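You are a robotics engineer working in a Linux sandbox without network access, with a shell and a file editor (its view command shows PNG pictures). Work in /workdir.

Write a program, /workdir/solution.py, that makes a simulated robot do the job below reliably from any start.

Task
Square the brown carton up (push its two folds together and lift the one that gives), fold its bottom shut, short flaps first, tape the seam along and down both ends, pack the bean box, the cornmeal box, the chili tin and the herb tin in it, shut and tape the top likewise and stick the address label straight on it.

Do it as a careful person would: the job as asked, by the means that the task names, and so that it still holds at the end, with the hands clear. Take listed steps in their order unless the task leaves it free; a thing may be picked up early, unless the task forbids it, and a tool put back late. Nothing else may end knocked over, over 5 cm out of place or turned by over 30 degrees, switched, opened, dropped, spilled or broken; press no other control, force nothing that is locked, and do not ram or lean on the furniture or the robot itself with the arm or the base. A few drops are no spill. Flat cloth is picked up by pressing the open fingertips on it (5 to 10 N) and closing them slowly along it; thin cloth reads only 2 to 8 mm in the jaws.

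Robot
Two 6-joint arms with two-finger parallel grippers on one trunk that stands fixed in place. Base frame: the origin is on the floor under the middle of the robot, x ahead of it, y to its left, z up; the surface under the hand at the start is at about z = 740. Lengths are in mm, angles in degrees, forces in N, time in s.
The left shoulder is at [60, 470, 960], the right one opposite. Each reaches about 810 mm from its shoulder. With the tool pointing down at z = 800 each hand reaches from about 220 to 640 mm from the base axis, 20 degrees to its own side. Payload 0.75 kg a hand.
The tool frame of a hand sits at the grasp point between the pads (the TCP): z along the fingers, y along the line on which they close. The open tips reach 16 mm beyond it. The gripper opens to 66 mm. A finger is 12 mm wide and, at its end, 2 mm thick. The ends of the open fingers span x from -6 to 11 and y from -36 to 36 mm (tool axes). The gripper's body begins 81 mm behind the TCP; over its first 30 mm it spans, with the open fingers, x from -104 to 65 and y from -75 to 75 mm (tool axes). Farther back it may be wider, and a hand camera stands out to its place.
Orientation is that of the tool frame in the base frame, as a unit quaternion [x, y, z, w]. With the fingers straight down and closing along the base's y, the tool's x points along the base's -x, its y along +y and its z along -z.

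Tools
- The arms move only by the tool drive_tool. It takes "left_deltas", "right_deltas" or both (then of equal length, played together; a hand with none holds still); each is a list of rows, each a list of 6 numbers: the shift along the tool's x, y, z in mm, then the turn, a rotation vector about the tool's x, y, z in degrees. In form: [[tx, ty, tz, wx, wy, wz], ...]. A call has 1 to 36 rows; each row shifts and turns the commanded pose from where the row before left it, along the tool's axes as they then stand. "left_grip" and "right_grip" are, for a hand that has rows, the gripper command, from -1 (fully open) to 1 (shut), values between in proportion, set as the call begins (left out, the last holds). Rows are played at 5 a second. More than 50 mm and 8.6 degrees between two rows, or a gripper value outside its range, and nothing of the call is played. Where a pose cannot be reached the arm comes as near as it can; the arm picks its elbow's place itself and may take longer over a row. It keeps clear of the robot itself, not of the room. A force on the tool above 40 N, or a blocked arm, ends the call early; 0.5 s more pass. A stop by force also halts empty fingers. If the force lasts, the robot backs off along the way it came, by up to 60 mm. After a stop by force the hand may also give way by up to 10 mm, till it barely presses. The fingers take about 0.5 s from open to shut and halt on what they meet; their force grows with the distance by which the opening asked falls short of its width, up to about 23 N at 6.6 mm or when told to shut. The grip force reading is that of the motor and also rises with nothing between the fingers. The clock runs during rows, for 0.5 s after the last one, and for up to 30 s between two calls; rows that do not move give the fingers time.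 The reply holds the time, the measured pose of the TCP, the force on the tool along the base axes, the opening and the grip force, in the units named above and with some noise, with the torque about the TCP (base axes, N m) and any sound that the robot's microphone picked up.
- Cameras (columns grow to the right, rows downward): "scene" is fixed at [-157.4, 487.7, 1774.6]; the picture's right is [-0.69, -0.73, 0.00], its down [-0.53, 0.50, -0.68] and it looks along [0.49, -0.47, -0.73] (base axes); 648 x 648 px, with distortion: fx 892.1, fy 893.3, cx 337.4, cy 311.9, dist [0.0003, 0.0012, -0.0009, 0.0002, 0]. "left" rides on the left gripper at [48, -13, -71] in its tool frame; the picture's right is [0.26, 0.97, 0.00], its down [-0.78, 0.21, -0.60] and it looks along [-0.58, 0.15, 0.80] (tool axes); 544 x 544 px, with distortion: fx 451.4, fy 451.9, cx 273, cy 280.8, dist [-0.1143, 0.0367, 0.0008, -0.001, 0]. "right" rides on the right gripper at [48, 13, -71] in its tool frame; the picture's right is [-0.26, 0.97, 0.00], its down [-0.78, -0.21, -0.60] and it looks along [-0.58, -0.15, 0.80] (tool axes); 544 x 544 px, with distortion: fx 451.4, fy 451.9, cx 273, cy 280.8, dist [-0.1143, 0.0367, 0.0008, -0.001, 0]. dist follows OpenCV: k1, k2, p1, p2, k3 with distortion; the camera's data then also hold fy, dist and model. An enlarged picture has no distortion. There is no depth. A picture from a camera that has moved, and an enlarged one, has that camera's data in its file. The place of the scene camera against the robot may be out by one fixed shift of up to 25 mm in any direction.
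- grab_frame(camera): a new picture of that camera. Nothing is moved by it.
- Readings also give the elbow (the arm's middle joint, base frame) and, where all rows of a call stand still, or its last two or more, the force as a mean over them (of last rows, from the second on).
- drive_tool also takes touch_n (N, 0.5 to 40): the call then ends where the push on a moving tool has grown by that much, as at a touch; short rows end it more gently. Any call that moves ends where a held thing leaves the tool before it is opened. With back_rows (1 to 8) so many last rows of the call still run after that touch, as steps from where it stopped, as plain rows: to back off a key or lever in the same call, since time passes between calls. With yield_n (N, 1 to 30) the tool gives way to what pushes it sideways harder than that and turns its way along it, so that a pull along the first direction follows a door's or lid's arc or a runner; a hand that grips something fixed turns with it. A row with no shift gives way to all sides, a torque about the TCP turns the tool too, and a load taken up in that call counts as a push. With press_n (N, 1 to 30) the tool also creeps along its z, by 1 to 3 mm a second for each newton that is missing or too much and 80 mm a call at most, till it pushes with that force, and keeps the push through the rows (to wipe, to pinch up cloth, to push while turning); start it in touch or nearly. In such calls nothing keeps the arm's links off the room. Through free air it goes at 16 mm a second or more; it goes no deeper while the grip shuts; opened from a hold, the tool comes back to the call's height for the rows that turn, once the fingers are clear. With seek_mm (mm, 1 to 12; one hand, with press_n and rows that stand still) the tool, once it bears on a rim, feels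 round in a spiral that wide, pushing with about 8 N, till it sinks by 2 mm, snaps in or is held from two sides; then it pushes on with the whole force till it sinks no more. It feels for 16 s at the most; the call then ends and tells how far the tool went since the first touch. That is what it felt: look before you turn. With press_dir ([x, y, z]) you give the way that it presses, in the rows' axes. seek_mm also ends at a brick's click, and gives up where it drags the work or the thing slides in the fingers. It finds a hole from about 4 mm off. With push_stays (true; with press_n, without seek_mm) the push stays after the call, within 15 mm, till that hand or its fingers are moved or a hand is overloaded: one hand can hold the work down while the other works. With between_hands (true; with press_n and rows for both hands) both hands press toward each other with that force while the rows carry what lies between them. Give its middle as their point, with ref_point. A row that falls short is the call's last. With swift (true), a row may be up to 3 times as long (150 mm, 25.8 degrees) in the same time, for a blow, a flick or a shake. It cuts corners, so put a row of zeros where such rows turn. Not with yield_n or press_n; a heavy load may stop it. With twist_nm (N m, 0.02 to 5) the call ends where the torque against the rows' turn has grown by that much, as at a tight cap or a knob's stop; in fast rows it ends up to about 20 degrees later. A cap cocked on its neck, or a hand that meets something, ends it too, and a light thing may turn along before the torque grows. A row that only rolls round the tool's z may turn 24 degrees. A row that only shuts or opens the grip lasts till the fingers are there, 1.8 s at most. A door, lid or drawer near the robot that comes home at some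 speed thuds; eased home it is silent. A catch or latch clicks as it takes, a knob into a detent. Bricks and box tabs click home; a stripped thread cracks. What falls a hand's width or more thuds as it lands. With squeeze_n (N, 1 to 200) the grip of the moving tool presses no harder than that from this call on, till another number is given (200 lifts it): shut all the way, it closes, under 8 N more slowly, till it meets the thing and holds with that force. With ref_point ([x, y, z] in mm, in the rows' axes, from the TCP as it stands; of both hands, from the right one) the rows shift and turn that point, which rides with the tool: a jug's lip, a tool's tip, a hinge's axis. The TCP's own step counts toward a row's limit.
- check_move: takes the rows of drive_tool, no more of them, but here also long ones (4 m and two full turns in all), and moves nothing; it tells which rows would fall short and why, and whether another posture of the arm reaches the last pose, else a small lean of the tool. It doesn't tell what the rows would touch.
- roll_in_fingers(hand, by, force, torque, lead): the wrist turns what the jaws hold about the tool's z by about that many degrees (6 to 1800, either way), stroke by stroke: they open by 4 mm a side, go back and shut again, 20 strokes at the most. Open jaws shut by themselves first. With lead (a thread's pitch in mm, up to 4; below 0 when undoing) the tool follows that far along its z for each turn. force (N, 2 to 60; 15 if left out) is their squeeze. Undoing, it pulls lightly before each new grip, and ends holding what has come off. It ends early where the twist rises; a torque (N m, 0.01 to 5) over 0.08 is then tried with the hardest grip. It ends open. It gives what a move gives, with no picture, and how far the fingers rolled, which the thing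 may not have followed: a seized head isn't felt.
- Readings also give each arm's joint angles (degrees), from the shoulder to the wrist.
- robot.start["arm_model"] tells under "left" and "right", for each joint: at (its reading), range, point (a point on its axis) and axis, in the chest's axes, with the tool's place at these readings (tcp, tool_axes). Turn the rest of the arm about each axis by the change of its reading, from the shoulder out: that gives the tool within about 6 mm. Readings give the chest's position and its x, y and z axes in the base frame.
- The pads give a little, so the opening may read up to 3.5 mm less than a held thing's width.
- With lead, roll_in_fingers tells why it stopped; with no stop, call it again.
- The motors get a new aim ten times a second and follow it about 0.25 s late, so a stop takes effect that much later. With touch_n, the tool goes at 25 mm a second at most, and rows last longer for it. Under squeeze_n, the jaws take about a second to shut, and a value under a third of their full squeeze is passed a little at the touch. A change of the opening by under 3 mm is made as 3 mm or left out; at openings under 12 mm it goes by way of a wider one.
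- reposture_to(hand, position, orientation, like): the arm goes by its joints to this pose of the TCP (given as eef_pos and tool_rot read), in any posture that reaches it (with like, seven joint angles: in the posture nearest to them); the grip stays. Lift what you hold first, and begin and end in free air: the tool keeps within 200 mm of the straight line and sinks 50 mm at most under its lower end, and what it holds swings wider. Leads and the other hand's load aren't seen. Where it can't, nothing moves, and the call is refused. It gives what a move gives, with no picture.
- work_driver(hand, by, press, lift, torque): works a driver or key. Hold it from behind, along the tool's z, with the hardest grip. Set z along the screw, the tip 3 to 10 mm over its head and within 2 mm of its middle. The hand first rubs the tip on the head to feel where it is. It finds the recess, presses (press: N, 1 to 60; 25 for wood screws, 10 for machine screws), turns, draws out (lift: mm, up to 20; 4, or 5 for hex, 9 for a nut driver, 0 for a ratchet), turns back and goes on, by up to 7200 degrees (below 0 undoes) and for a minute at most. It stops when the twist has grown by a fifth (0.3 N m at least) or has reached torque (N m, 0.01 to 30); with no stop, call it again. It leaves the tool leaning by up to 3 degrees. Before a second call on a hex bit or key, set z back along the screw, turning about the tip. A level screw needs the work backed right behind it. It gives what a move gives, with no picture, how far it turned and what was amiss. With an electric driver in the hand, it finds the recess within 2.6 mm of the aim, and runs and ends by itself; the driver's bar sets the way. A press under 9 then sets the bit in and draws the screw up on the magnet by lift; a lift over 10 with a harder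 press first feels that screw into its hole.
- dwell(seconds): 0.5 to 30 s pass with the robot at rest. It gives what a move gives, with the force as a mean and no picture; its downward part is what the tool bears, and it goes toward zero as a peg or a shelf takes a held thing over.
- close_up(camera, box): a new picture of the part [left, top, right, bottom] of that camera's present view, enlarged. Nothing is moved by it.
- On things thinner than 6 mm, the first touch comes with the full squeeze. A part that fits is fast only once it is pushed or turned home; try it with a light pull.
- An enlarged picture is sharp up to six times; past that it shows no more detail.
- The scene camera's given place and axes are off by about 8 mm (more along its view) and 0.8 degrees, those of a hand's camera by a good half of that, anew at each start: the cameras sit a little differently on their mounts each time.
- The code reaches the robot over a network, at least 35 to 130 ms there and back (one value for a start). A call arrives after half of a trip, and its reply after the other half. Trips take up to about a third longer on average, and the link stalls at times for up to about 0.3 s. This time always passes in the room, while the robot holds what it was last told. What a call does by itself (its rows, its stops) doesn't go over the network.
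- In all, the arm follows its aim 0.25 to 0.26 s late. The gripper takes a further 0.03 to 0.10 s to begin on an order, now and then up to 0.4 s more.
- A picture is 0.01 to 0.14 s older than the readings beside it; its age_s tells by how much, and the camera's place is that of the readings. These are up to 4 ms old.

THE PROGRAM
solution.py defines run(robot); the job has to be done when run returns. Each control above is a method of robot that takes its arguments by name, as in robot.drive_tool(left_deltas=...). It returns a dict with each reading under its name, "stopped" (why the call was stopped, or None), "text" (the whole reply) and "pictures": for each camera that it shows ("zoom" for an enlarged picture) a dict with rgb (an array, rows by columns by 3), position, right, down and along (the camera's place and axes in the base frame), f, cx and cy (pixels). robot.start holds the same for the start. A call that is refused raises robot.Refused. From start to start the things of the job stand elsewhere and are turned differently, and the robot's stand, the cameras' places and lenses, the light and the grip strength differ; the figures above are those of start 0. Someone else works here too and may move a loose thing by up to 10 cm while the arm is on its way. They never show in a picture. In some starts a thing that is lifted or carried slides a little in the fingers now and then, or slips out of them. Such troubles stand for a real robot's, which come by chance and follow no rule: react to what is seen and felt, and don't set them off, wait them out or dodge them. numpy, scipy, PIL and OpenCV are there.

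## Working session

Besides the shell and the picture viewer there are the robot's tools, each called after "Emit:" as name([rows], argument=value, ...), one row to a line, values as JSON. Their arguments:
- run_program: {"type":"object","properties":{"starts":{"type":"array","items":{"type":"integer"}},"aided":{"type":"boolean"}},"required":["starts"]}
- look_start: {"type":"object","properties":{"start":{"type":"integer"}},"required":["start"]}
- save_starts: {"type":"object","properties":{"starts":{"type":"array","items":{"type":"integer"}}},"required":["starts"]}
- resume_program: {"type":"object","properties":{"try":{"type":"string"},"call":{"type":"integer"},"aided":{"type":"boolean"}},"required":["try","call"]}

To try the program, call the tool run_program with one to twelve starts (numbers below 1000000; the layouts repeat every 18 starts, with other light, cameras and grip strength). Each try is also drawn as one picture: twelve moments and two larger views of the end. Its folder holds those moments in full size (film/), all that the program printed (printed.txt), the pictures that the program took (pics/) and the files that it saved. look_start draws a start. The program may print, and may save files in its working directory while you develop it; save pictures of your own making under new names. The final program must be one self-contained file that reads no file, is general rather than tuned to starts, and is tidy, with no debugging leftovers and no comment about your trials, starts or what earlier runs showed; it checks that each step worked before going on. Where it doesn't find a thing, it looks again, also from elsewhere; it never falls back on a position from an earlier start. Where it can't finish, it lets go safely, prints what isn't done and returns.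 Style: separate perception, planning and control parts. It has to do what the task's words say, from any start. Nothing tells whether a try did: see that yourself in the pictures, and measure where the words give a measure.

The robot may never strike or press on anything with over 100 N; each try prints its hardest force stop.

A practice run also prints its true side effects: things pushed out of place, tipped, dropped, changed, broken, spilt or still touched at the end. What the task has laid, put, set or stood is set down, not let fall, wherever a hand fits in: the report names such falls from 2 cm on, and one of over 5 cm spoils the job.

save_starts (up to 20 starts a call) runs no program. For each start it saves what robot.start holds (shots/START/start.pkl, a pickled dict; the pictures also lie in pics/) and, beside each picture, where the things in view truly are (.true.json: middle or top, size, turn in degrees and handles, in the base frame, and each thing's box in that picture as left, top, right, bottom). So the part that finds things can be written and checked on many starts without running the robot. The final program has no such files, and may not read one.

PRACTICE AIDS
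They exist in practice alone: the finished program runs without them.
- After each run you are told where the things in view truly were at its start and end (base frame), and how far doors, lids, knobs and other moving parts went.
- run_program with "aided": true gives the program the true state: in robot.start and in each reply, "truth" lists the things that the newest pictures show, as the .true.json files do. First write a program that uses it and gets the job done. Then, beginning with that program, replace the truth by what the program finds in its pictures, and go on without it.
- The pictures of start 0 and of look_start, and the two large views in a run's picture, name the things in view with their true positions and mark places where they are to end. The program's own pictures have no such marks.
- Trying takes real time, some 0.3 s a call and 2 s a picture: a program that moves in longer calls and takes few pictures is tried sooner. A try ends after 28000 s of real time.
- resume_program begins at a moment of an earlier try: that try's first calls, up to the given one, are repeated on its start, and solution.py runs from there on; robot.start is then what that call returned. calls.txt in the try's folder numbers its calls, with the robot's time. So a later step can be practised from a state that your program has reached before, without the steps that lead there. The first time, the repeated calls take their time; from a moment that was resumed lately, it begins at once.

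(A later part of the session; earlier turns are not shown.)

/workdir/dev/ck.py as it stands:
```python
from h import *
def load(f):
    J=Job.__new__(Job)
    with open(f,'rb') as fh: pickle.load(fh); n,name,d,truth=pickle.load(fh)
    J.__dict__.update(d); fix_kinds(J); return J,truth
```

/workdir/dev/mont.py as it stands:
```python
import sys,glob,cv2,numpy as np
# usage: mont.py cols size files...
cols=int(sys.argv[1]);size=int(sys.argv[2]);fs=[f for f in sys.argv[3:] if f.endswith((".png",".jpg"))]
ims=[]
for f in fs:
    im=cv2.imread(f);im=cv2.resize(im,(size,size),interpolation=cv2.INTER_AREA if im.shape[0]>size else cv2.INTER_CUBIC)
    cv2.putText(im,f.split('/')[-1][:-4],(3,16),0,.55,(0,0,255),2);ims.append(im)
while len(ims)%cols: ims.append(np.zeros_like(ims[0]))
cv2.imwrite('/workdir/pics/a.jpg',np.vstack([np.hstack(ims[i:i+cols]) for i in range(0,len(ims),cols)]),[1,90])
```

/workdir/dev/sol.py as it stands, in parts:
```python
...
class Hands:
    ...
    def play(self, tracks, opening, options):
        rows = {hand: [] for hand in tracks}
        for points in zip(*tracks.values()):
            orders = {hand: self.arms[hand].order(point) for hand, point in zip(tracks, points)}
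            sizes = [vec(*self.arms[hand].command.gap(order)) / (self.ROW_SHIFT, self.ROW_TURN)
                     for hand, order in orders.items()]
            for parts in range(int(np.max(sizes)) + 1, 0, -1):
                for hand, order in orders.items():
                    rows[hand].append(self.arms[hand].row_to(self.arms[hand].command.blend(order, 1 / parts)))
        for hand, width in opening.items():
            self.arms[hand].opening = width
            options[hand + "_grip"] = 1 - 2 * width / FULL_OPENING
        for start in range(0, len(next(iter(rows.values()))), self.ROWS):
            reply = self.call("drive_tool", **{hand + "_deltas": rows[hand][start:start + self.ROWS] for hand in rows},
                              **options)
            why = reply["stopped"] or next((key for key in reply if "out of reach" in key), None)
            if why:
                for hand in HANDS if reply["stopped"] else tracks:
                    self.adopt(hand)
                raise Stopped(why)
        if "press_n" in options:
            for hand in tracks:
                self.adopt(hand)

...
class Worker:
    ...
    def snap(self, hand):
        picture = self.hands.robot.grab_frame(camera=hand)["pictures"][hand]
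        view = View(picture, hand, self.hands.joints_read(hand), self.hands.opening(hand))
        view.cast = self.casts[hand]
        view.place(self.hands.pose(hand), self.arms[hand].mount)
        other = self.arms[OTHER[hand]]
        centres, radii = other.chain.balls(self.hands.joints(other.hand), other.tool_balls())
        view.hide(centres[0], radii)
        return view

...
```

View /workdir/runs/116_start106/film.png

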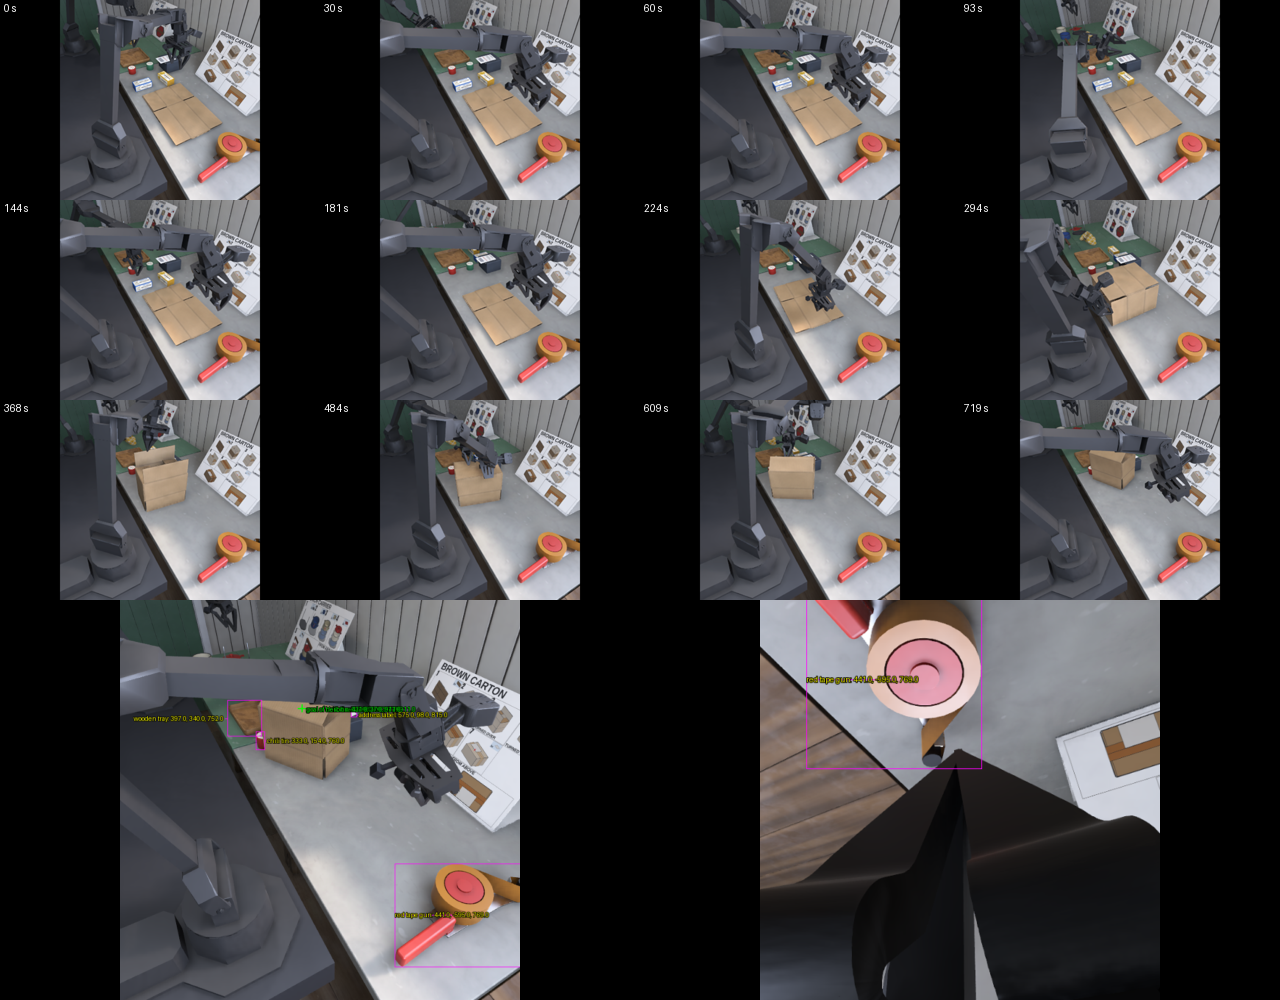

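```bash
cd /workdir; ls runs/116_start106 runs/116_start106/film; ls runs/116_start106/pics | tr '\n' ' ' | cut -c1-1500; echo; sed -n '100,215p' runs/116_start106/calls.txt | tr '\n' ';' | sed 's/drive_tool/d/g; s/grab_frame/G/g; s/ s / /g'
```

```text
runs/116_start106:
calls.txt
film
film.png
pics
printed.txt
solution.py

runs/116_start106/film:
00_0s.png
01_30s.png
02_60s.png
03_93s.png
04_144s.png
05_181s.png
06_224s.png
07_294s.png
08_368s.png
09_484s.png
10_609s.png
11_719s.png
000_left.json 000_left.png 000_right.json 000_right.png 000_scene.json 000_scene.png 006_left.json 006_left.png 008_left.json 008_left.png 010_left.json 010_left.png 013_left.json 013_left.png 015_left.json 015_left.png 017_left.json 017_left.png 020_left.json 020_left.png 022_left.json 022_left.png 025_left.json 025_left.png 029_left.json 029_left.png 032_left.json 032_left.png 034_left.json 034_left.png 036_left.json 036_left.png 039_left.json 039_left.png 042_left.json 042_left.png 046_right.json 046_right.png 048_right.json 048_right.png 050_right.json 050_right.png 053_right.json 053_right.png 056_right.json 056_right.png 058_right.json 058_right.png 061_right.json 061_right.png 063_right.json 063_right.png 066_right.json 066_right.png 069_right.json 069_right.png 071_right.json 071_right.png 074_right.json 074_right.png 076_right.json 076_right.png 079_right.json 079_right.png 083_left.json 083_left.png 099_left.json 099_left.png 118_right.json 118_right.png 126_right.json 126_right.png 134_right.json 134_right.png 142_right.json 142_right.png 150_right.json 150_right.png 159_right.json 159_right.png 168_right.json 168_right.png 170_left.json 170_left.png 182_left.json 182_left.png 184_right.json 184_right.png 192_left.json 192_left.png 194_right.json 194_right.png 203_left.json 203_left.png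 205_right.json 205_right.png 222_left.json 222_left.png 224_left.json 224_left.png 230_right.json 230_right.png 232_right.json 232_right.png 234_right.json 234_right.png 237_left.js

100 201.2 d;101 202.0 reposture_to;102 204.7 d;103 204.7 G;104 207.8 d;105 209.1 d;106 211.5 d;107 212.4 d;108 213.3 reposture_to;109 215.6 d;110 215.7 G;111 218.5 d;112 219.8 d;113 222.6 d;114 223.6 d;115 224.4 reposture_to;116 226.6 d;117 226.6 G;118 230.6 d;119 231.9 d;120 234.3 d;121 235.2 d;122 236.1 reposture_to;123 238.6 d;124 238.6 G;125 242.3 d;126 246.5 d;127 247.8 d;128 249.2 d;129 250.2 d;130 251.1 d;131 257.0 d;132 257.0 G;133 259.9 d;134 261.4 d;135 263.6 d;136 268.1 d;137 276.7 dwell;138 280.6 d;139 282.7 d;140 282.7 G;141 284.6 d;142 284.6 G;143 288.6 d;144 294.1 d;145 295.5 d;146 297.5 d;147 303.3 d;148 304.4 d;149 306.0 d;150 307.3 d;151 310.6 d;152 310.6 G;153 312.8 d;154 312.9 G;155 316.4 d;156 322.9 d;157 329.1 d;158 335.7 dwell;159 337.8 d;160 341.1 d;161 341.1 G;162 344.8 d;163 344.8 G;164 348.4 d;165 353.0 d;166 359.2 d;167 365.7 dwell;168 367.9 d;169 371.1 d;170 371.2 G;171 375.0 d;172 375.0 G;173 383.4 d;174 384.4 d;175 386.1 d;176 387.2 d;177 389.1 d;178 392.3 d;179 394.7 d;180 399.3 d;181 405.5 d;182 410.8 d;183 416.4 d;184 419.9 dwell;185 422.7 d;186 424.5 d;187 424.5 G;188 428.6 d;189 428.6 G;190 433.3 d;191 437.0 d;192 438.6 d;193 442.4 d;194 442.5 G;195 447.0 d;196 447.0 G;197 450.1 d;198 450.2 G;199 453.1 d;200 455.5 d;201 455.6 G;202 459.2 d;203 459.2 G;204 463.9 d;205 468.7 d;206 474.9 d;207 479.6 d;208 483.9 d;209 487.5 dwell;210 490.2 d;211 491.9 d;212 491.9 G;213 496.0 d;214 496.0 G;215 500.6 d;
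```

```bash
cd /workdir; P=runs/116_start106/pics; ls $P/*.png | sed 's#.*/##' | tail -n +43 | tr '\n' ' '; ./py dev/mont.py 4 380 $P/192_left.png $P/194_right.png $P/203_left.png $P/205_right.png $P/222_left.png $P/224_left.png $P/230_right.png $P/232_right.png $P/234_right.png $P/237_left.png runs/116_start106/film/08_368s.png runs/116_start106/film/09_484s.png
```

```text
182_left.png 184_right.png 192_left.png 194_right.png 203_left.png 205_right.png 222_left.png 224_left.png 230_right.png 232_right.png 234_right.png 237_left.png 240_right.png 250_left.png 252_left.png 258_right.png 260_right.png 262_right.png 265_left.png 267_right.png 277_left.png 279_left.png 285_right.png 287_right.png 289_right.png 292_left.png 294_right.png 304_left.png 306_left.png 312_right.png 314_right.png 316_right.png 319_left.png 321_right.png 331_left.png 333_left.png 
```

View /workdir/pics/a.jpg

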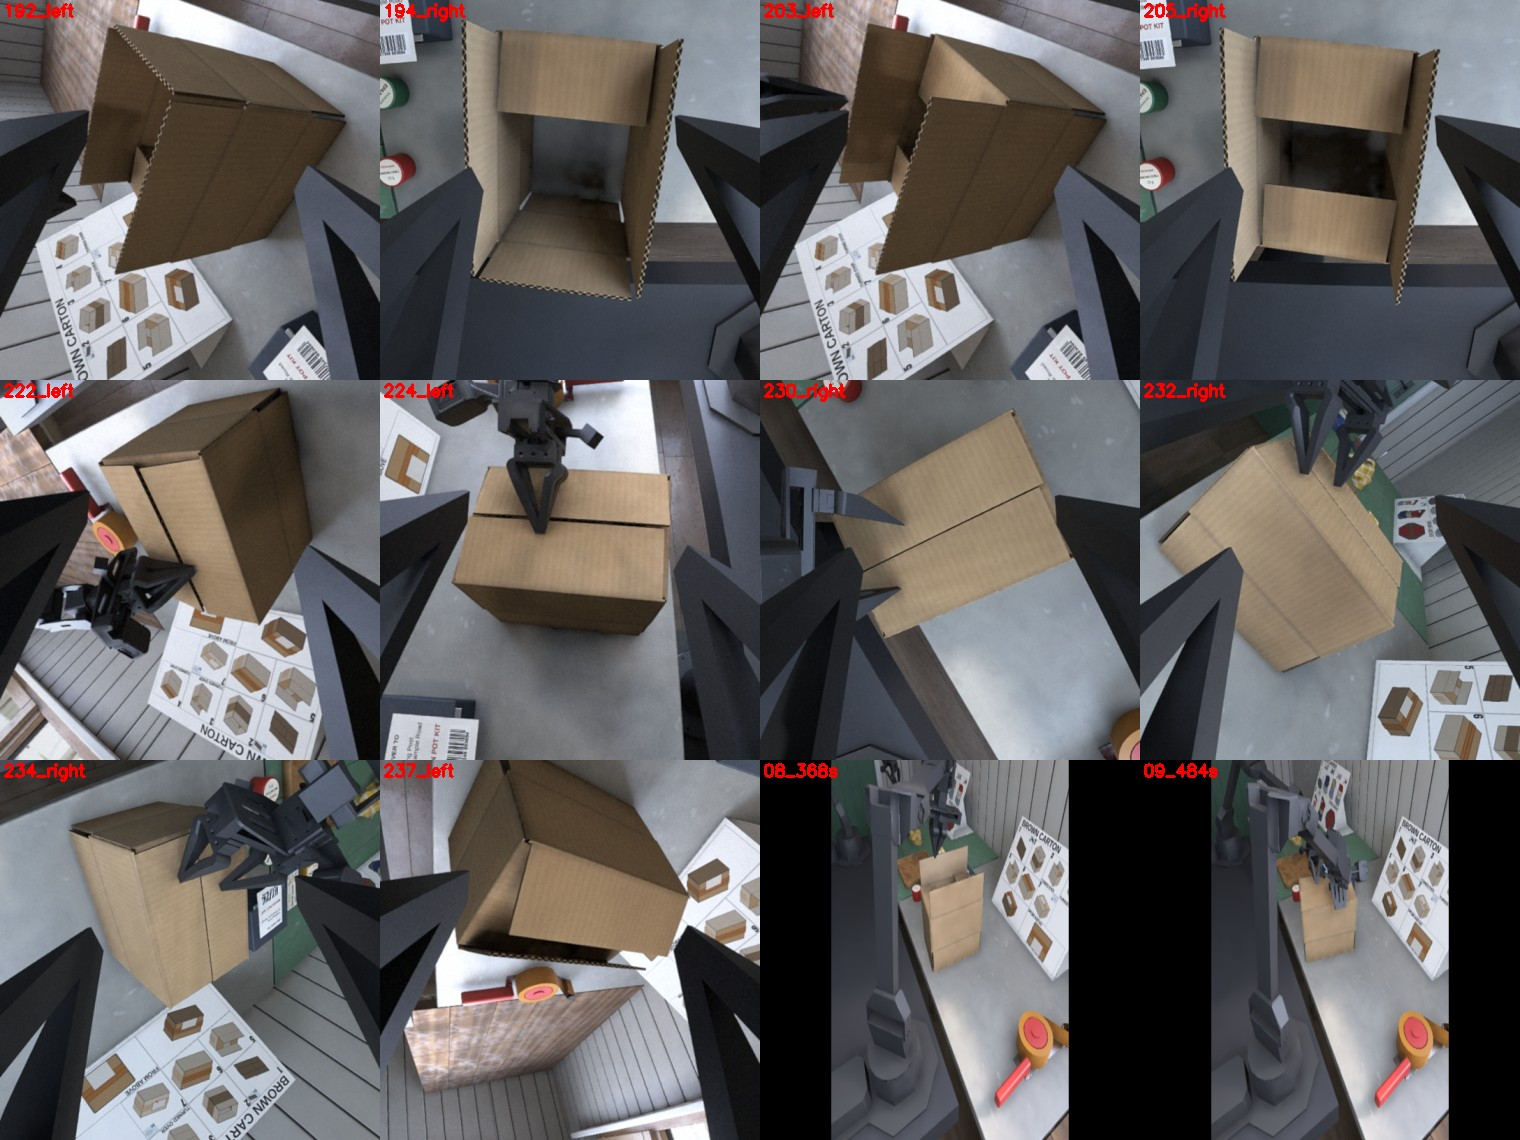

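```bash
cd /workdir; cp solution.py /tmp/final_116.py; cp dev/stub.py solution.py; cat dev/stage.py | head -120; cat dev/t_sight.py; sed -n '/^def outline/,/^def tape_contrast/p' parts/45_finding.py
```

```text
"""runs stages of the Job with checkpoints; resumes by matching robot.start"""
from h import *
import glob,re
_fit=sol.fit_outline
def _logged(*a,**k):
    r=_fit(*a,**k); log('   fit',r[0],'+-',r[1],round(r[2],2)); return r
sol.fit_outline=_logged
def checkpoint(P,J,name):
    H=J.hands; r,rep=H.robot,H.reply; H.robot=None; H.reply={a:b for a,b in rep.items() if a not in('pictures','text')}
    with open(f'ck_{P.calls:04d}_{name}.pkl','wb') as f: pickle.dump((H.reply['time'],H.reply['left_joint angles']+H.reply['right_joint angles']),f); pickle.dump((P.calls,name,J.__dict__,P.truth),f)
    H.robot,H.reply=r,rep; log(f'== CK {P.calls} before {name} t={rep["time"]}')
def begin(robot):
    s=os.getcwd().split('_start')[-1]; st=robot.start
    P=Proxy(robot); J=Job(P); name=None
    if st['time']>0:
        best=None
        for f in sorted(glob.glob(f'/workdir/runs/*_start{s}/ck_*.pkl')):
            with open(f,'rb') as fh: t,q=pickle.load(fh)
            e=abs(t-st['time'])+np.abs(vec(*q)-(st['left_joint angles']+st['right_joint angles'])).sum()
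            if best is None or e<=best[0]: best=e,f
        with open(best[1],'rb') as fh: pickle.load(fh); P.calls,name,d,P.truth=pickle.load(fh)
        J.__dict__.update(d); fix_kinds(J); J.hands.robot=P; J.hands.reply=st; log('resumed',best)
    P.hands=J.hands; P.scene=None
    f=f'/workdir/runs/scene_{s}.pkl'
    if 'scene' in (st.get('pictures') or {}) and st['time']==0: pickle.dump({a:b for a,b in st['pictures']['scene'].items()},open(f,'wb'))
    if os.path.exists(f): P.scene=dv.View(pickle.load(open(f,'rb')))
    return P,J,name
def report(P,J):
    K=J.scene.carton; f=J.scene.spots.get('flat carton')
    P.peek((K.pose.p-Z*40) if K else f.p-Y*60 if f else vec(400,-100,740),330); P.carton()
    if K: log('   est',K.pose.p,'yaw',round(K.pose.yaw,1),'corner',round(K.corner,1),K.upper)
    elif f: log('   est',f.p,round(f.yaw-90,1))
def stages(robot,names,until=None,loud=(),tape=None,init=None):
    P,J,first=begin(robot)
    if tape is not None:
        import tp; tp.watch(P,J,tape)
    if init: init(P,J)
    names=names[names.index(first) if first else 0:]
    for n in names:
        if n!=first and n!='survey': P.quiet=True; J.hands.call('dwell',seconds=0.5); checkpoint(P,J,n)
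        if n==until: break
        P.quiet=n not in loud
        try: getattr(J,n)() if isinstance(n,str) else n(P,J)
        except Trouble as e: log('TROUBLE',n,e,[f'{f.name}:{f.lineno}' for f in traceback.extract_tb(e.__traceback__)[1:]]); report(P,J); break
        report(P,J)
    else: P.quiet=True; J.hands.call('dwell',seconds=0.5); checkpoint(P,J,'end')
    return P,J

def whole(robot,until=None,loud=(),tape=False,init=None,start=None):
    """all STEPS, checkpoints named by number"""
    P,J,first=begin(robot); t0=time.time()
    if tape is not None:
        import tp; tp.watch(P,J,tape)
    if init: init(P,J)
    k0=int(first[:2]) if first else 0
    if start is not None: k0=start
    for k,(what,n) in list(enumerate(STEPS))[k0:]:
        if k!=k0: P.quiet=True; J.hands.call('dwell',seconds=0.5); checkpoint(P,J,f'{k:02d}{n}')
        if k==until: break
        P.quiet=n not in loud; P.step=k
        try: J.attempt(getattr(J,n)) if hasattr(J,'attempt') else getattr(J,n)()
        except Trouble as e:
            log('TROUBLE',n,e,[f'{f.name}:{f.lineno}' for f in traceback.extract_tb(e.__traceback__)[1:]]); report(P,J)
            if hasattr(J,'give_up'): J.give_up()
            break
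        report(P,J)
    else: log('ALL DONE',J.hands.reply['time'])
    log('real time',round(time.time()-t0),'cpu',round(time.process_time()))
    return P,J
"""t_sight.py run ck files... : sight_carton on stored views"""
from t_tint import *
import time
run=sys.argv[1]; J=ck.load(glob.glob(f'runs/{run}/ck_*{sys.argv[2]}*')[0])[0]
for group in sys.argv[3:]:
    vs=views_of(run,group.split(','),J); it=iter(vs); J.look=lambda *a:next(it); K0=J.scene.carton; t0=time.time()
    try: K=J.sight_carton(); print(group,K.pose.p[:2].round(1),round(K.pose.yaw,1),round(K.corner,1),K.upper.round(),K.lower.round(),round(time.time()-t0,1),'s')
    except (Trouble,StopIteration) as e: print(group,'failed',repr(e))
    T={}
    for v in vs: T.update(v.truth)
    print('   true',T.get('brown carton inside',{}).get('top'),T['brown carton']['yaw'],{k[13:]:v['now'] for k,v in T.items() if 'top flap' in k}); J.scene.carton=K0
def outline(view, solids):
    """Points on the outline of convex solids, as mixes of their corners, with their pixels and outward normals."""
    mask, pixels, first, rows = np.zeros((view.size,) * 2, np.float32), view.project(np.vstack(solids)), 0, []
    for corners in solids:
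        view.fill(mask, corners)
        ring = first + cv2.convexHull(pixels[first:first + len(corners)].astype(np.float32), returnPoints=False)[:, 0]
        for a, b in zip(ring, np.roll(ring, -1)):
            count = int(min(norm(pixels[b] - pixels[a]), 900) / 9 + 0.5)
            rows += [(a, b, (k + 0.5) / count) for k in range(count)]
        first += len(corners)
    a, b, share = np.reshape(rows, (-1, 3)).T
    a, b, corner = a.astype(int), b.astype(int), np.eye(first)
    mix = corner[a] * (1 - share[:, None]) + corner[b] * share[:, None]
    places, normals = view.project(mix @ np.vstack(solids)), unit((pixels[b] - pixels[a])[:, ::-1] * (1, -1))
    keep = np.ones(len(places), bool)
    for out in (-5, 2, 6):
        probe = places + out * normals
        keep &= (view.sample(view.open, probe) > 0.99) & ((view.sample(mask, probe) < 0.5) | (out < 0))
    return mix[keep], places[keep], normals[keep]


def edge_offsets(view, tint, places, normals, reach):
    """How far along each normal the tint ends; nan where it shows no edge within reach."""
    steps = np.arange(-reach - 4, reach + 5)
    pixels = places[:, None] + steps[:, None] * normals[:, None]
    profile = view.sample(view.tint(tint), pixels)
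    clear = view.sample(view.open, pixels + 4 * normals[:, None]) > 0.99
    drop = -ndimage.gaussian_filter1d(profile, 1.3, order=1) * clear
    peak = 4 + np.argmax((drop * np.exp(-0.5 * (steps / reach) ** 2))[:, 4:-4], 1)
    before, top, after = (drop[np.arange(len(drop)), peak + k] for k in (-1, 0, 1))
    fine = (after - before) / np.maximum(2 * (2 * top - before - after), 1e-6)
    return np.where((top > 0.06) & (top >= np.maximum(before, after)), steps[peak] + fine, np.nan)


def likeness(views, tint, solids):
    """By how much the tint that solids cover in the views outweighs the lack of it, as a share of the pictures."""
    total = 0.0
    for view in views:
        mask = np.zeros((view.size // 4,) * 2, np.float32)
        for corners in solids:
            view.fill(mask, corners)
        total += np.mean(mask * view.open[2::4, 2::4] * (2 * np.minimum(1.5 * view.tint(tint)[2::4, 2::4], 1) - 1))
    return total


def climb(views, tint, model, starts, spread):
    """Steps a model's values for as long as its likeness to the views grows; the first of the starts is expected."""
    def merit(values):
        return likeness(views, tint, model(values)) - 6e-4 * np.sum(np.abs(values - vec(*starts[0])) / spread)

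    best, values = max(((merit(start), vec(*start)) for start in starts), key=lambda pair: pair[0])
    for size in (1, 0.5, 0.25):
        for _ in range(8):
            trials = [values + sign * size * step for step in np.diag(spread) for sign in (-1, 1)]
            merits = [merit(trial) for trial in trials]
            if max(merits) < best + 1e-4:
                break
            best, values = max(merits), trials[np.argmax(merits)]
    return values


def fit_outline(views, tint, model, guess, spread, reaches=(20, 14, 9, 6, 5, 5)):
    """Bends a model's outline onto the edges of a tint.

    model gives the solids for some values; these start from guess and are known to about spread.
    Gives the values, how uncertain they remain, and the share of the outline that lies on an edge.
    """
    guess, spread = vec(*guess), vec(*spread)
    values = guess.copy()
    for reach in reaches:
        solids = model(values)
        nudged = [np.vstack(model(values + 0.01 * change)) for change in np.diag(spread)]
        slopes, misses = [], []
        for view in views:
            mix, places, normals = outline(view, solids)
            misses.append(edge_offsets(view, tint, places, normals, reach))
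            slopes.append(np.stack([np.sum((view.project(mix @ c) - places) * normals, 1) / 0.01 for c in nudged], 1))
        slopes, misses = np.vstack(slopes), np.concatenate(misses)
        found, step, scale = np.isfinite(misses), np.zeros(len(values)), reach / 4
        misses = np.nan_to_num(misses)
        for _ in range(4):
            weights = found / (1 + ((misses - slopes @ step) / scale) ** 2) / (12 * scale ** 2)
            normal = slopes.T @ (weights[:, None] * slopes) + np.eye(len(values))
            step = np.linalg.solve(normal, slopes.T @ (weights * misses) + (guess - values) / spread)
        values += step * spread
    agreeing = np.sum(found & (np.abs(misses - slopes @ step) < 4)) / max(len(misses), 30)
    return values, spread * np.sqrt(np.diag(np.linalg.inv(normal))), agreeing


def find_carton(views, build, starts, spread):
    """The values for which build gives the carton that the views show; None if its outline does not agree."""
    def model(values):
        return build(values).solids()

    values, _, agreeing = fit_outline(views, "brown", model, climb(views, "brown", model, starts, spread), spread)
    return values if agreeing > 0.6 else None


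def align(view, carton):
    """The carton shifted a little, so that its outline lies on that in one view."""
    shift, _, _ = fit_outline([view], "brown", lambda shift: carton.moved(shift).solids(),
                              (0, 0, 0), (5, 5, 3), (12, 8, 5))
    return carton.moved(shift)


def tape_contrast(view, stretch):
```

Emit:
run_program(starts=[106], aided=true)

```text
start 106: the program ran to its end; ended at 473 s after 216 calls; force stops 0; side effects: parcel back bottom is still touched; parcel front bottom is still touched; parcel gun is still touched; picture: runs/117_start106/film.png
truly, at the start (base frame, mm): bean box middle [332.0, -22.0, 760.0], turned 0.0 degrees; brown carton inside top [377.0, -208.0, 818.0], turned -90.0 degrees; cornmeal box middle [482.0, -36.0, 760.0], turned -82.0 degrees; chili tin middle [333.0, 154.0, 760.0], turned -84.0 degrees; herb tin middle [457.0, 143.0, 760.0], turned 130.0 degrees; address label middle [552.0, 93.0, 815.0], turned -90.0 degrees; brown carton left wall middle [422.0, -172.0, 748.0], turned to 2.0 degrees (shut 90.0, open 0.0); brown carton left top flap middle [507.0, -172.0, 748.0], turned to 0.0 degrees (shut 90.0, open 0.0); brown carton front top flap middle [511.0, -208.0, 742.0], turned to 0.0 degrees (shut 90.0, open 0.0); brown carton left bottom flap middle [337.0, -172.0, 748.0], turned to 0.0 degrees (shut 90.0, open 0.0); brown carton front bottom flap middle [333.0, -208.0, 742.0], turned to 0.0 degrees (shut 90.0, open 0.0); brown carton back wall middle [422.0, -357.0, 751.0], turned to 178.0 degrees (shut 90.0, open 0.0); brown carton back top flap middle [511.0, -357.0, 751.0], turned to 0.0 degrees (shut 90.0, open 0.0); brown carton back bottom flap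 middle [333.0, -357.0, 751.0], turned to 0.0 degrees (shut 90.0, open 0.0); brown carton right wall middle [422.0, -393.0, 744.0], turned to 2.0 degrees (shut 90.0, open 0.0); brown carton right top flap middle [507.0, -393.0, 744.0], turned to -0.0 degrees (shut 90.0, open 0.0)
truly, at the end (base frame, mm): brown carton middle [393.0, -76.0, 866.0], turned 176.0 degrees; bean box middle [584.0, 219.0, 760.0], turned 0.0 degrees; brown carton inside top [388.0, -152.0, 911.0], turned 176.0 degrees; cornmeal box middle [573.0, 330.0, 760.0], turned -90.0 degrees; chili tin middle [333.0, 154.0, 760.0], turned -84.0 degrees; herb tin middle [457.0, 143.0, 760.0], turned 130.0 degrees; address label middle [552.0, 93.0, 815.0], turned -90.0 degrees; brown carton right bottom flap middle [311.0, -149.0, 913.0], turned to 90.0 degrees (shut 90.0, open 0.0); red tape gun middle [567.0, -170.0, 1009.0], turned -143.0 degrees; brown carton back bottom flap middle [379.0, -191.0, 917.0], turned to 90.3 degrees (shut 90.0, open 0.0); brown carton front bottom flap middle [391.0, -114.0, 917.0], turned to 90.3 degrees (shut 90.0, open 0.0); brown carton right wall middle [273.0, -144.0, 866.0], turned to 87.5 degrees (shut 90.0, open 0.0); brown carton back wall middle [376.0, -229.0, 866.0], turned to 92.5 degrees (shut 90.0, open 0.0); brown carton left bottom flap middle [458.0, -156.0, 913.0], turned to 90.0 degrees (shut 90.0, open 0.0); brown carton right top flap middle [273.0, -144.0, 781.0], turned to 0.0 degrees (shut 90.0, open 0.0); brown carton left wall middle [496.0, -160.0, 866.0], turned to 87.5 degrees (shut 90.0, open 0.0)
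truly, parts that move: brown carton left wall turns from 90 (shut) to 0 (open) degrees: 2 at the start, 2 to 135 on the way, 87.5 at the end; brown carton left top flap turns from 90 (shut) to 0 (open) degrees: 0 at the start, 0 to 0 on the way, 0 at the end; brown carton front top flap turns from 90 (shut) to 0 (open) degrees: 0 at the start, -1 to 1.9 on the way, 1.6 at the end; brown carton left bottom flap turns from 90 (shut) to 0 (open) degrees: 0 at the start, 0 to 140.3 on the way, 90 at the end; brown carton front bottom flap turns from 90 (shut) to 0 (open) degrees: 0 at the start, 0 to 90.3 on the way, 90.3 at the end; brown carton back wall turns from 90 (shut) to 0 (open) degrees: 178 at the start, 45 to 178 on the way, 92.5 at the end; brown carton back top flap turns from 90 (shut) to 0 (open) degrees: 0 at the start, -0.7 to 3.1 on the way, 1.8 at the end; brown carton back bottom flap turns from 90 (shut) to 0 (open) degrees: 0 at the start, -1.1 to 90.3 on the way, 90.3 at the end
```

```bash
cd /workdir; tail -32 runs/117_start106/log.txt | cut -c1-220
```

```text
   fit [ 381.  -153.5   -5.6   89.2    0.7   -1.3   -0.7    0.6   -0.5    1. ] +- [0.5 1.2 0.3 0.5 0.7 1.  0.9 1.  1.2 1.2] 0.84
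   carton [390.0, -76.0, 866.0] 174.0 90 in [382.0, -152.0, 911.0] kb=-0 kt=0 kw=91 fb=0 ft=1 lb=0 lt=0 lw=89 rb=1 rt=0 rw=89
   est [ 381.  -153.5  916.5] yaw -5.6 corner 89.2 [ 0.7 -1.3 -0.7  0.6]
== CK 158 before 04fold_shorts t=311.1
   fit [ 383.4 -152.9   -5.2   89.3   76.    -1.    -0.     0.1    0.6    0.5] +- [ 0.4  1.1  0.3  0.5 10.3  0.9  0.6  0.9  1.4  1.3] 0.82
   fit [ 382.7 -153.9   -4.3   89.1   79.    -0.5   85.9   -0.2    1.    64.4] +- [ 0.4  1.1  0.3  0.4 10.8  1.   2.5  0.9  1.2  4.6] 0.8
   carton [393.0, -78.0, 866.0] 176.0 90 in [387.0, -154.0, 911.0] kb=-0 kt=0 kw=92 fb=0 ft=1 lb=83 lt=0 lw=88 rb=84 rt=0 rw=88
   est [ 382.7 -153.9  916.5] yaw -4.3 corner 89.1 [79.  -0.5 85.9 -0.2]
== CK 178 before 05fold_longs t=374.7
   fit [ 384.4 -153.6   -4.    87.7   87.1   84.    87.8   82.1    1.3   64.4] +- [ 0.6  0.6  0.4  0.5 11.8  2.8 12.   2.2  0.7  6. ] 0.88
   fit [ 383.2 -152.6   -4.    88.8   90.    85.6   88.8   86.2    1.3   64.4] +- [ 0.5  0.4  0.4  0.5 12.   2.3 11.6  2.4  6.   6. ] 0.62
   carton [393.0, -77.0, 866.0] 176.0 90 in [388.0, -153.0, 911.0] kb=90 kt=2 kw=92 fb=90 ft=2 lb=90 lt=0 lw=88 rb=90 rt=0 rw=88
   est [ 383.2 -152.6  916.5] yaw -4.0 corner 88.8 [90.  85.6 88.8 86.2]
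== CK 204 before 06tape t=446.4
   find red [ 588.  -629.6  740. ] 6.1 score 1.6
  roll F R -44(-2)
61, in whole
    try: J.attempt(getattr(J,n)) if hasattr(J,'attempt') else getattr(J,n)()
         ~~~~~~~~~^^^^^^^^^^^^^^
  File "/workdir/dev/tp.py", line 54, in attempt
    return step()
  File "/workdir/dev/sol.py", line 2326, in tape
    self.tape_far_end(carton)
    ~~~~~~~~~~~~~~~~~^^^^^^^^
  File "/workdir/dev/sol.py", line 2228, in tape_far_end
    for height, (bare, _) in zip(way, self.roll(aim, FAR, [(touch, z) for z in way], (-7.3, 0))):
                             ~~~^^^^^^^^^^^^^^^^^^^^^^^^^^^^^^^^^^^^^^^^^^^^^^^^^^^^^^^^^^^^^^^^
  File "/workdir/dev/tp.py", line 31, in roll
    out.append(f"{p[k]:.0f}{'R' if H.heard('rip') else ''}"+(f"({ah:.0f})" if n%4==0 else '')); H.sounds=H.sounds.replace('rip','')
                                                                                                         ^^^^^^^^
AttributeError: 'Hands' object has no attribute 'sounds'
```

```bash
cd /workdir; grep -n "sounds" dev/*.py | cut -c1-160; grep -h "carton \[.*866" runs/11[0-5]_*/log.txt runs/10*_*/log.txt 2>/dev/null | grep -o "kt=[-0-9]* .* ft=[-0-9]*" | sed 's/ kw.* ft/ ft/' | sort | uniq -c | sort -k1,1nr | head -40 | tr '\n' ';'; echo; grep -h "^   fit" runs/115_*/log.txt | awk -F'[][]' '{n=split($2,a," "); if(n==10) print a[9],a[10],$5}' | sort -k2,2n | awk 'NR<=5||$2>5||$1>5||$1<-5' | tr '\n' ';'; cat dev/t_tint.py | head -30; ls runs/117_start106/*.pkl | tail -22 | sed 's#.*/##' | tr '\n' ' '
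```

```text
dev/tp.py:16:    log(f'  {tag} slant {v[0]:.0f} rock {v[1]:.0f} tcp',tcp.round().astype(int),'roller',g.p.round().astype(int),'tilt %.0f yaw %.0f'%(np.degrees(g
dev/tp.py:31:                out.append(f"{p[k]:.0f}{'R' if H.heard('rip') else ''}"+(f"({ah:.0f})" if n%4==0 else '')); H.sounds=H.sounds.replace('rip','')
     46 kt=0 ft=1;     39 kt=1 ft=1;     17 kt=-0 ft=2;     14 kt=-0 ft=1;     14 kt=-1 ft=2;     14 kt=0 ft=2;     11 kt=2 ft=1;     10 kt=1 ft=0;      9 kt=1 ft=2;      8 kt=8 ft=-6;      7 kt=2 ft=-0;      6 kt=2 ft=2;      4 kt=0 ft=0;      4 kt=1 ft=-0;      4 kt=2 ft=0;      3 kt=-0 ft=0;      3 kt=-2 ft=-1;      3 kt=3 ft=-1;      3 kt=3 ft=0;      2 kt=-1 ft=-1;      2 kt=2 ft=-1;      2 kt=3 ft=-0;      1 kt=-0 ft=-1;      1 kt=-1 ft=1;      1 kt=1 ft=3;      1 kt=3 ft=-2;      1 kt=3 ft=1;      1 kt=4 ft=-0;
1.4 -0.5  0.91;1.5 -0.5  0.87;2. -0.1  0.87;1.3 -0.  0.89;1.4 -0.  0.83;-0.5 35.9  0.82;1.1 35.9  0.82;1.4 49.7  0.8;1.8 49.7  0.85;"""t_tint.py run checkpoint-glob tint files...: pictures with their tint"""
from h import *
import ck,glob
def views_of(run,files,J=None):
    J=J or ck.load(sorted(glob.glob(f'runs/{run}/ck_*'))[0])[0]; out=[]
    for f in files:
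        d=pickle.load(open(f if '/' in f else glob.glob(f'runs/{run}/{f}*.pkl')[0],'rb')); H=J.hands; H.reply=d['r']
        class Rb:
            def grab_frame(s,camera): return {'pictures':{camera:d['pic']}}
        H.robot=Rb()
        for h,a in H.arms.items(): a.opening=H.opening(h)
        v=J.snap(d['cam']); v.truth={t['name']:t for t in d['truth'] or []}; v.time=d['r']['time']; out.append(v)
    return out
if __name__=='__main__':
    vs=views_of(sys.argv[1],sys.argv[3:]); rows=[]
    rows=[np.hstack([v.rgb[...,::-1] for v in vs]),np.hstack([np.repeat((255*v.tint(sys.argv[2])*(0.4+0.6*v.open)).astype(np.uint8)[...,None],3,2) for v in vs])]
    im=np.vstack(rows); cv2.imwrite('pics/a.jpg',cv2.resize(im,None,fx=min(1,1500/im.shape[1]),fy=min(1,1500/im.shape[1]),interpolation=cv2.INTER_AREA)); print([v.cast for v in vs])
v029_right.pkl v031_left.pkl v032_left.pkl v034_right.pkl v035_right.pkl v036_right.pkl v037_right.pkl v038_right.pkl v039_right.pkl v040_right.pkl v041_left.pkl v043_left.pkl v044_right.pkl v046_left.pkl v047_right.pkl v048_left.pkl v049_right.pkl v051_left.pkl v052_left.pkl v053_right.pkl v054_right.pkl v056_right.pkl 
```

```bash
cd /workdir; P=runs/116_start106/pics; ./py dev/mont.py 4 380 $P/237_left.png $P/240_right.png $P/250_left.png $P/252_left.png $P/258_right.png $P/265_left.png $P/267_right.png $P/277_left.png $P/279_left.png $P/285_right.png $P/294_right.png $P/306_left.png; sed -n '/^def flap_push/,/^def straddle/p' parts/55_moves.py; grep -h "RETRY" runs/*/log.txt | grep -i "fold_longs" | cut -c1-150 | tail -8;  grep -l "RETRY.*fold_longs" runs/*/log.txt | tail -8
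```

```text
def flap_push(carton, side, angle, depth):
    """The hand that pushes a long flap shut from outside."""
    along, roll = (-40, 1) if side == LEFT else (25, -1)
    edge = carton.hinge(side) @ Pose(R=rot(Y, -angle)) @ vec(2, 0, FLAP) + carton.pose.x * along
    return finger_back(edge - Z * depth, -carton.hinge(side).x, np.interp(angle, (0, 30, 60, 85), (86, 78, 72, 66)),
                       np.interp(angle, (0, 50, 85), (25, 22, 12)), roll)


def flap_keep(carton, angle, force):
    """The shut left hand with its tip on the left flap's face, where the other flap cannot trap it."""
    point = carton.hinge(LEFT) @ Pose(R=rot(Y, -angle)) @ vec(2, 0, FLAP - 24) - carton.pose.x * 40
    return pressing(finger_back(point, -carton.hinge(LEFT).x, 56, 0, 1), -force * Z)


def seam_hold(carton, height):
    """The shut right hand with its tip across the seam, so that it keeps both long flaps down."""
    return finger_back(carton.pose @ vec(25, 14, CARD / 2 + height), carton.pose.y, 54, 0, -1)


def short_flap_hold(carton, height):
    """The open right hand with one fingertip on each short flap."""
    R = carton.pose.R @ rot(Z, 10) @ axes(lean(X, 22), x=Y)
    return tip_at(carton.pose @ vec(46, -27, height), R, (0, np.sign(R[2, 1]) * (FULL_OPENING / 2 + 1), 0))


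def straddle(carton, along, height):
  RETRY stopped in row 11 (left hand): the arm was blocked (hand on something outside); the commanded pose is now the measured one ['fold_longs:1771',
  RETRY stopped in row 11 (left hand): the arm was blocked; the commanded pose is now the measured one ['fold_longs:1771', 'move:1309', 'play:1330']
  RETRY stopped in row 11 (left hand): the arm was blocked (hand on something outside); the commanded pose is now the measured one ['fold_longs:1771',
  RETRY 882 a long flap did not stay shut ['tape:2030', 'fold_longs:1889']
  RETRY 910 a long flap did not stay shut ['tape:2030', 'fold_longs:1889']
  RETRY 938 a long flap did not stay shut ['tape:2030', 'fold_longs:1889']
  RETRY 966 a long flap did not stay shut ['tape:2030', 'fold_longs:1889']
runs/098_start3/log.txt
runs/098_start6/log.txt
runs/098_start7/log.txt
runs/101_start4/log.txt
```

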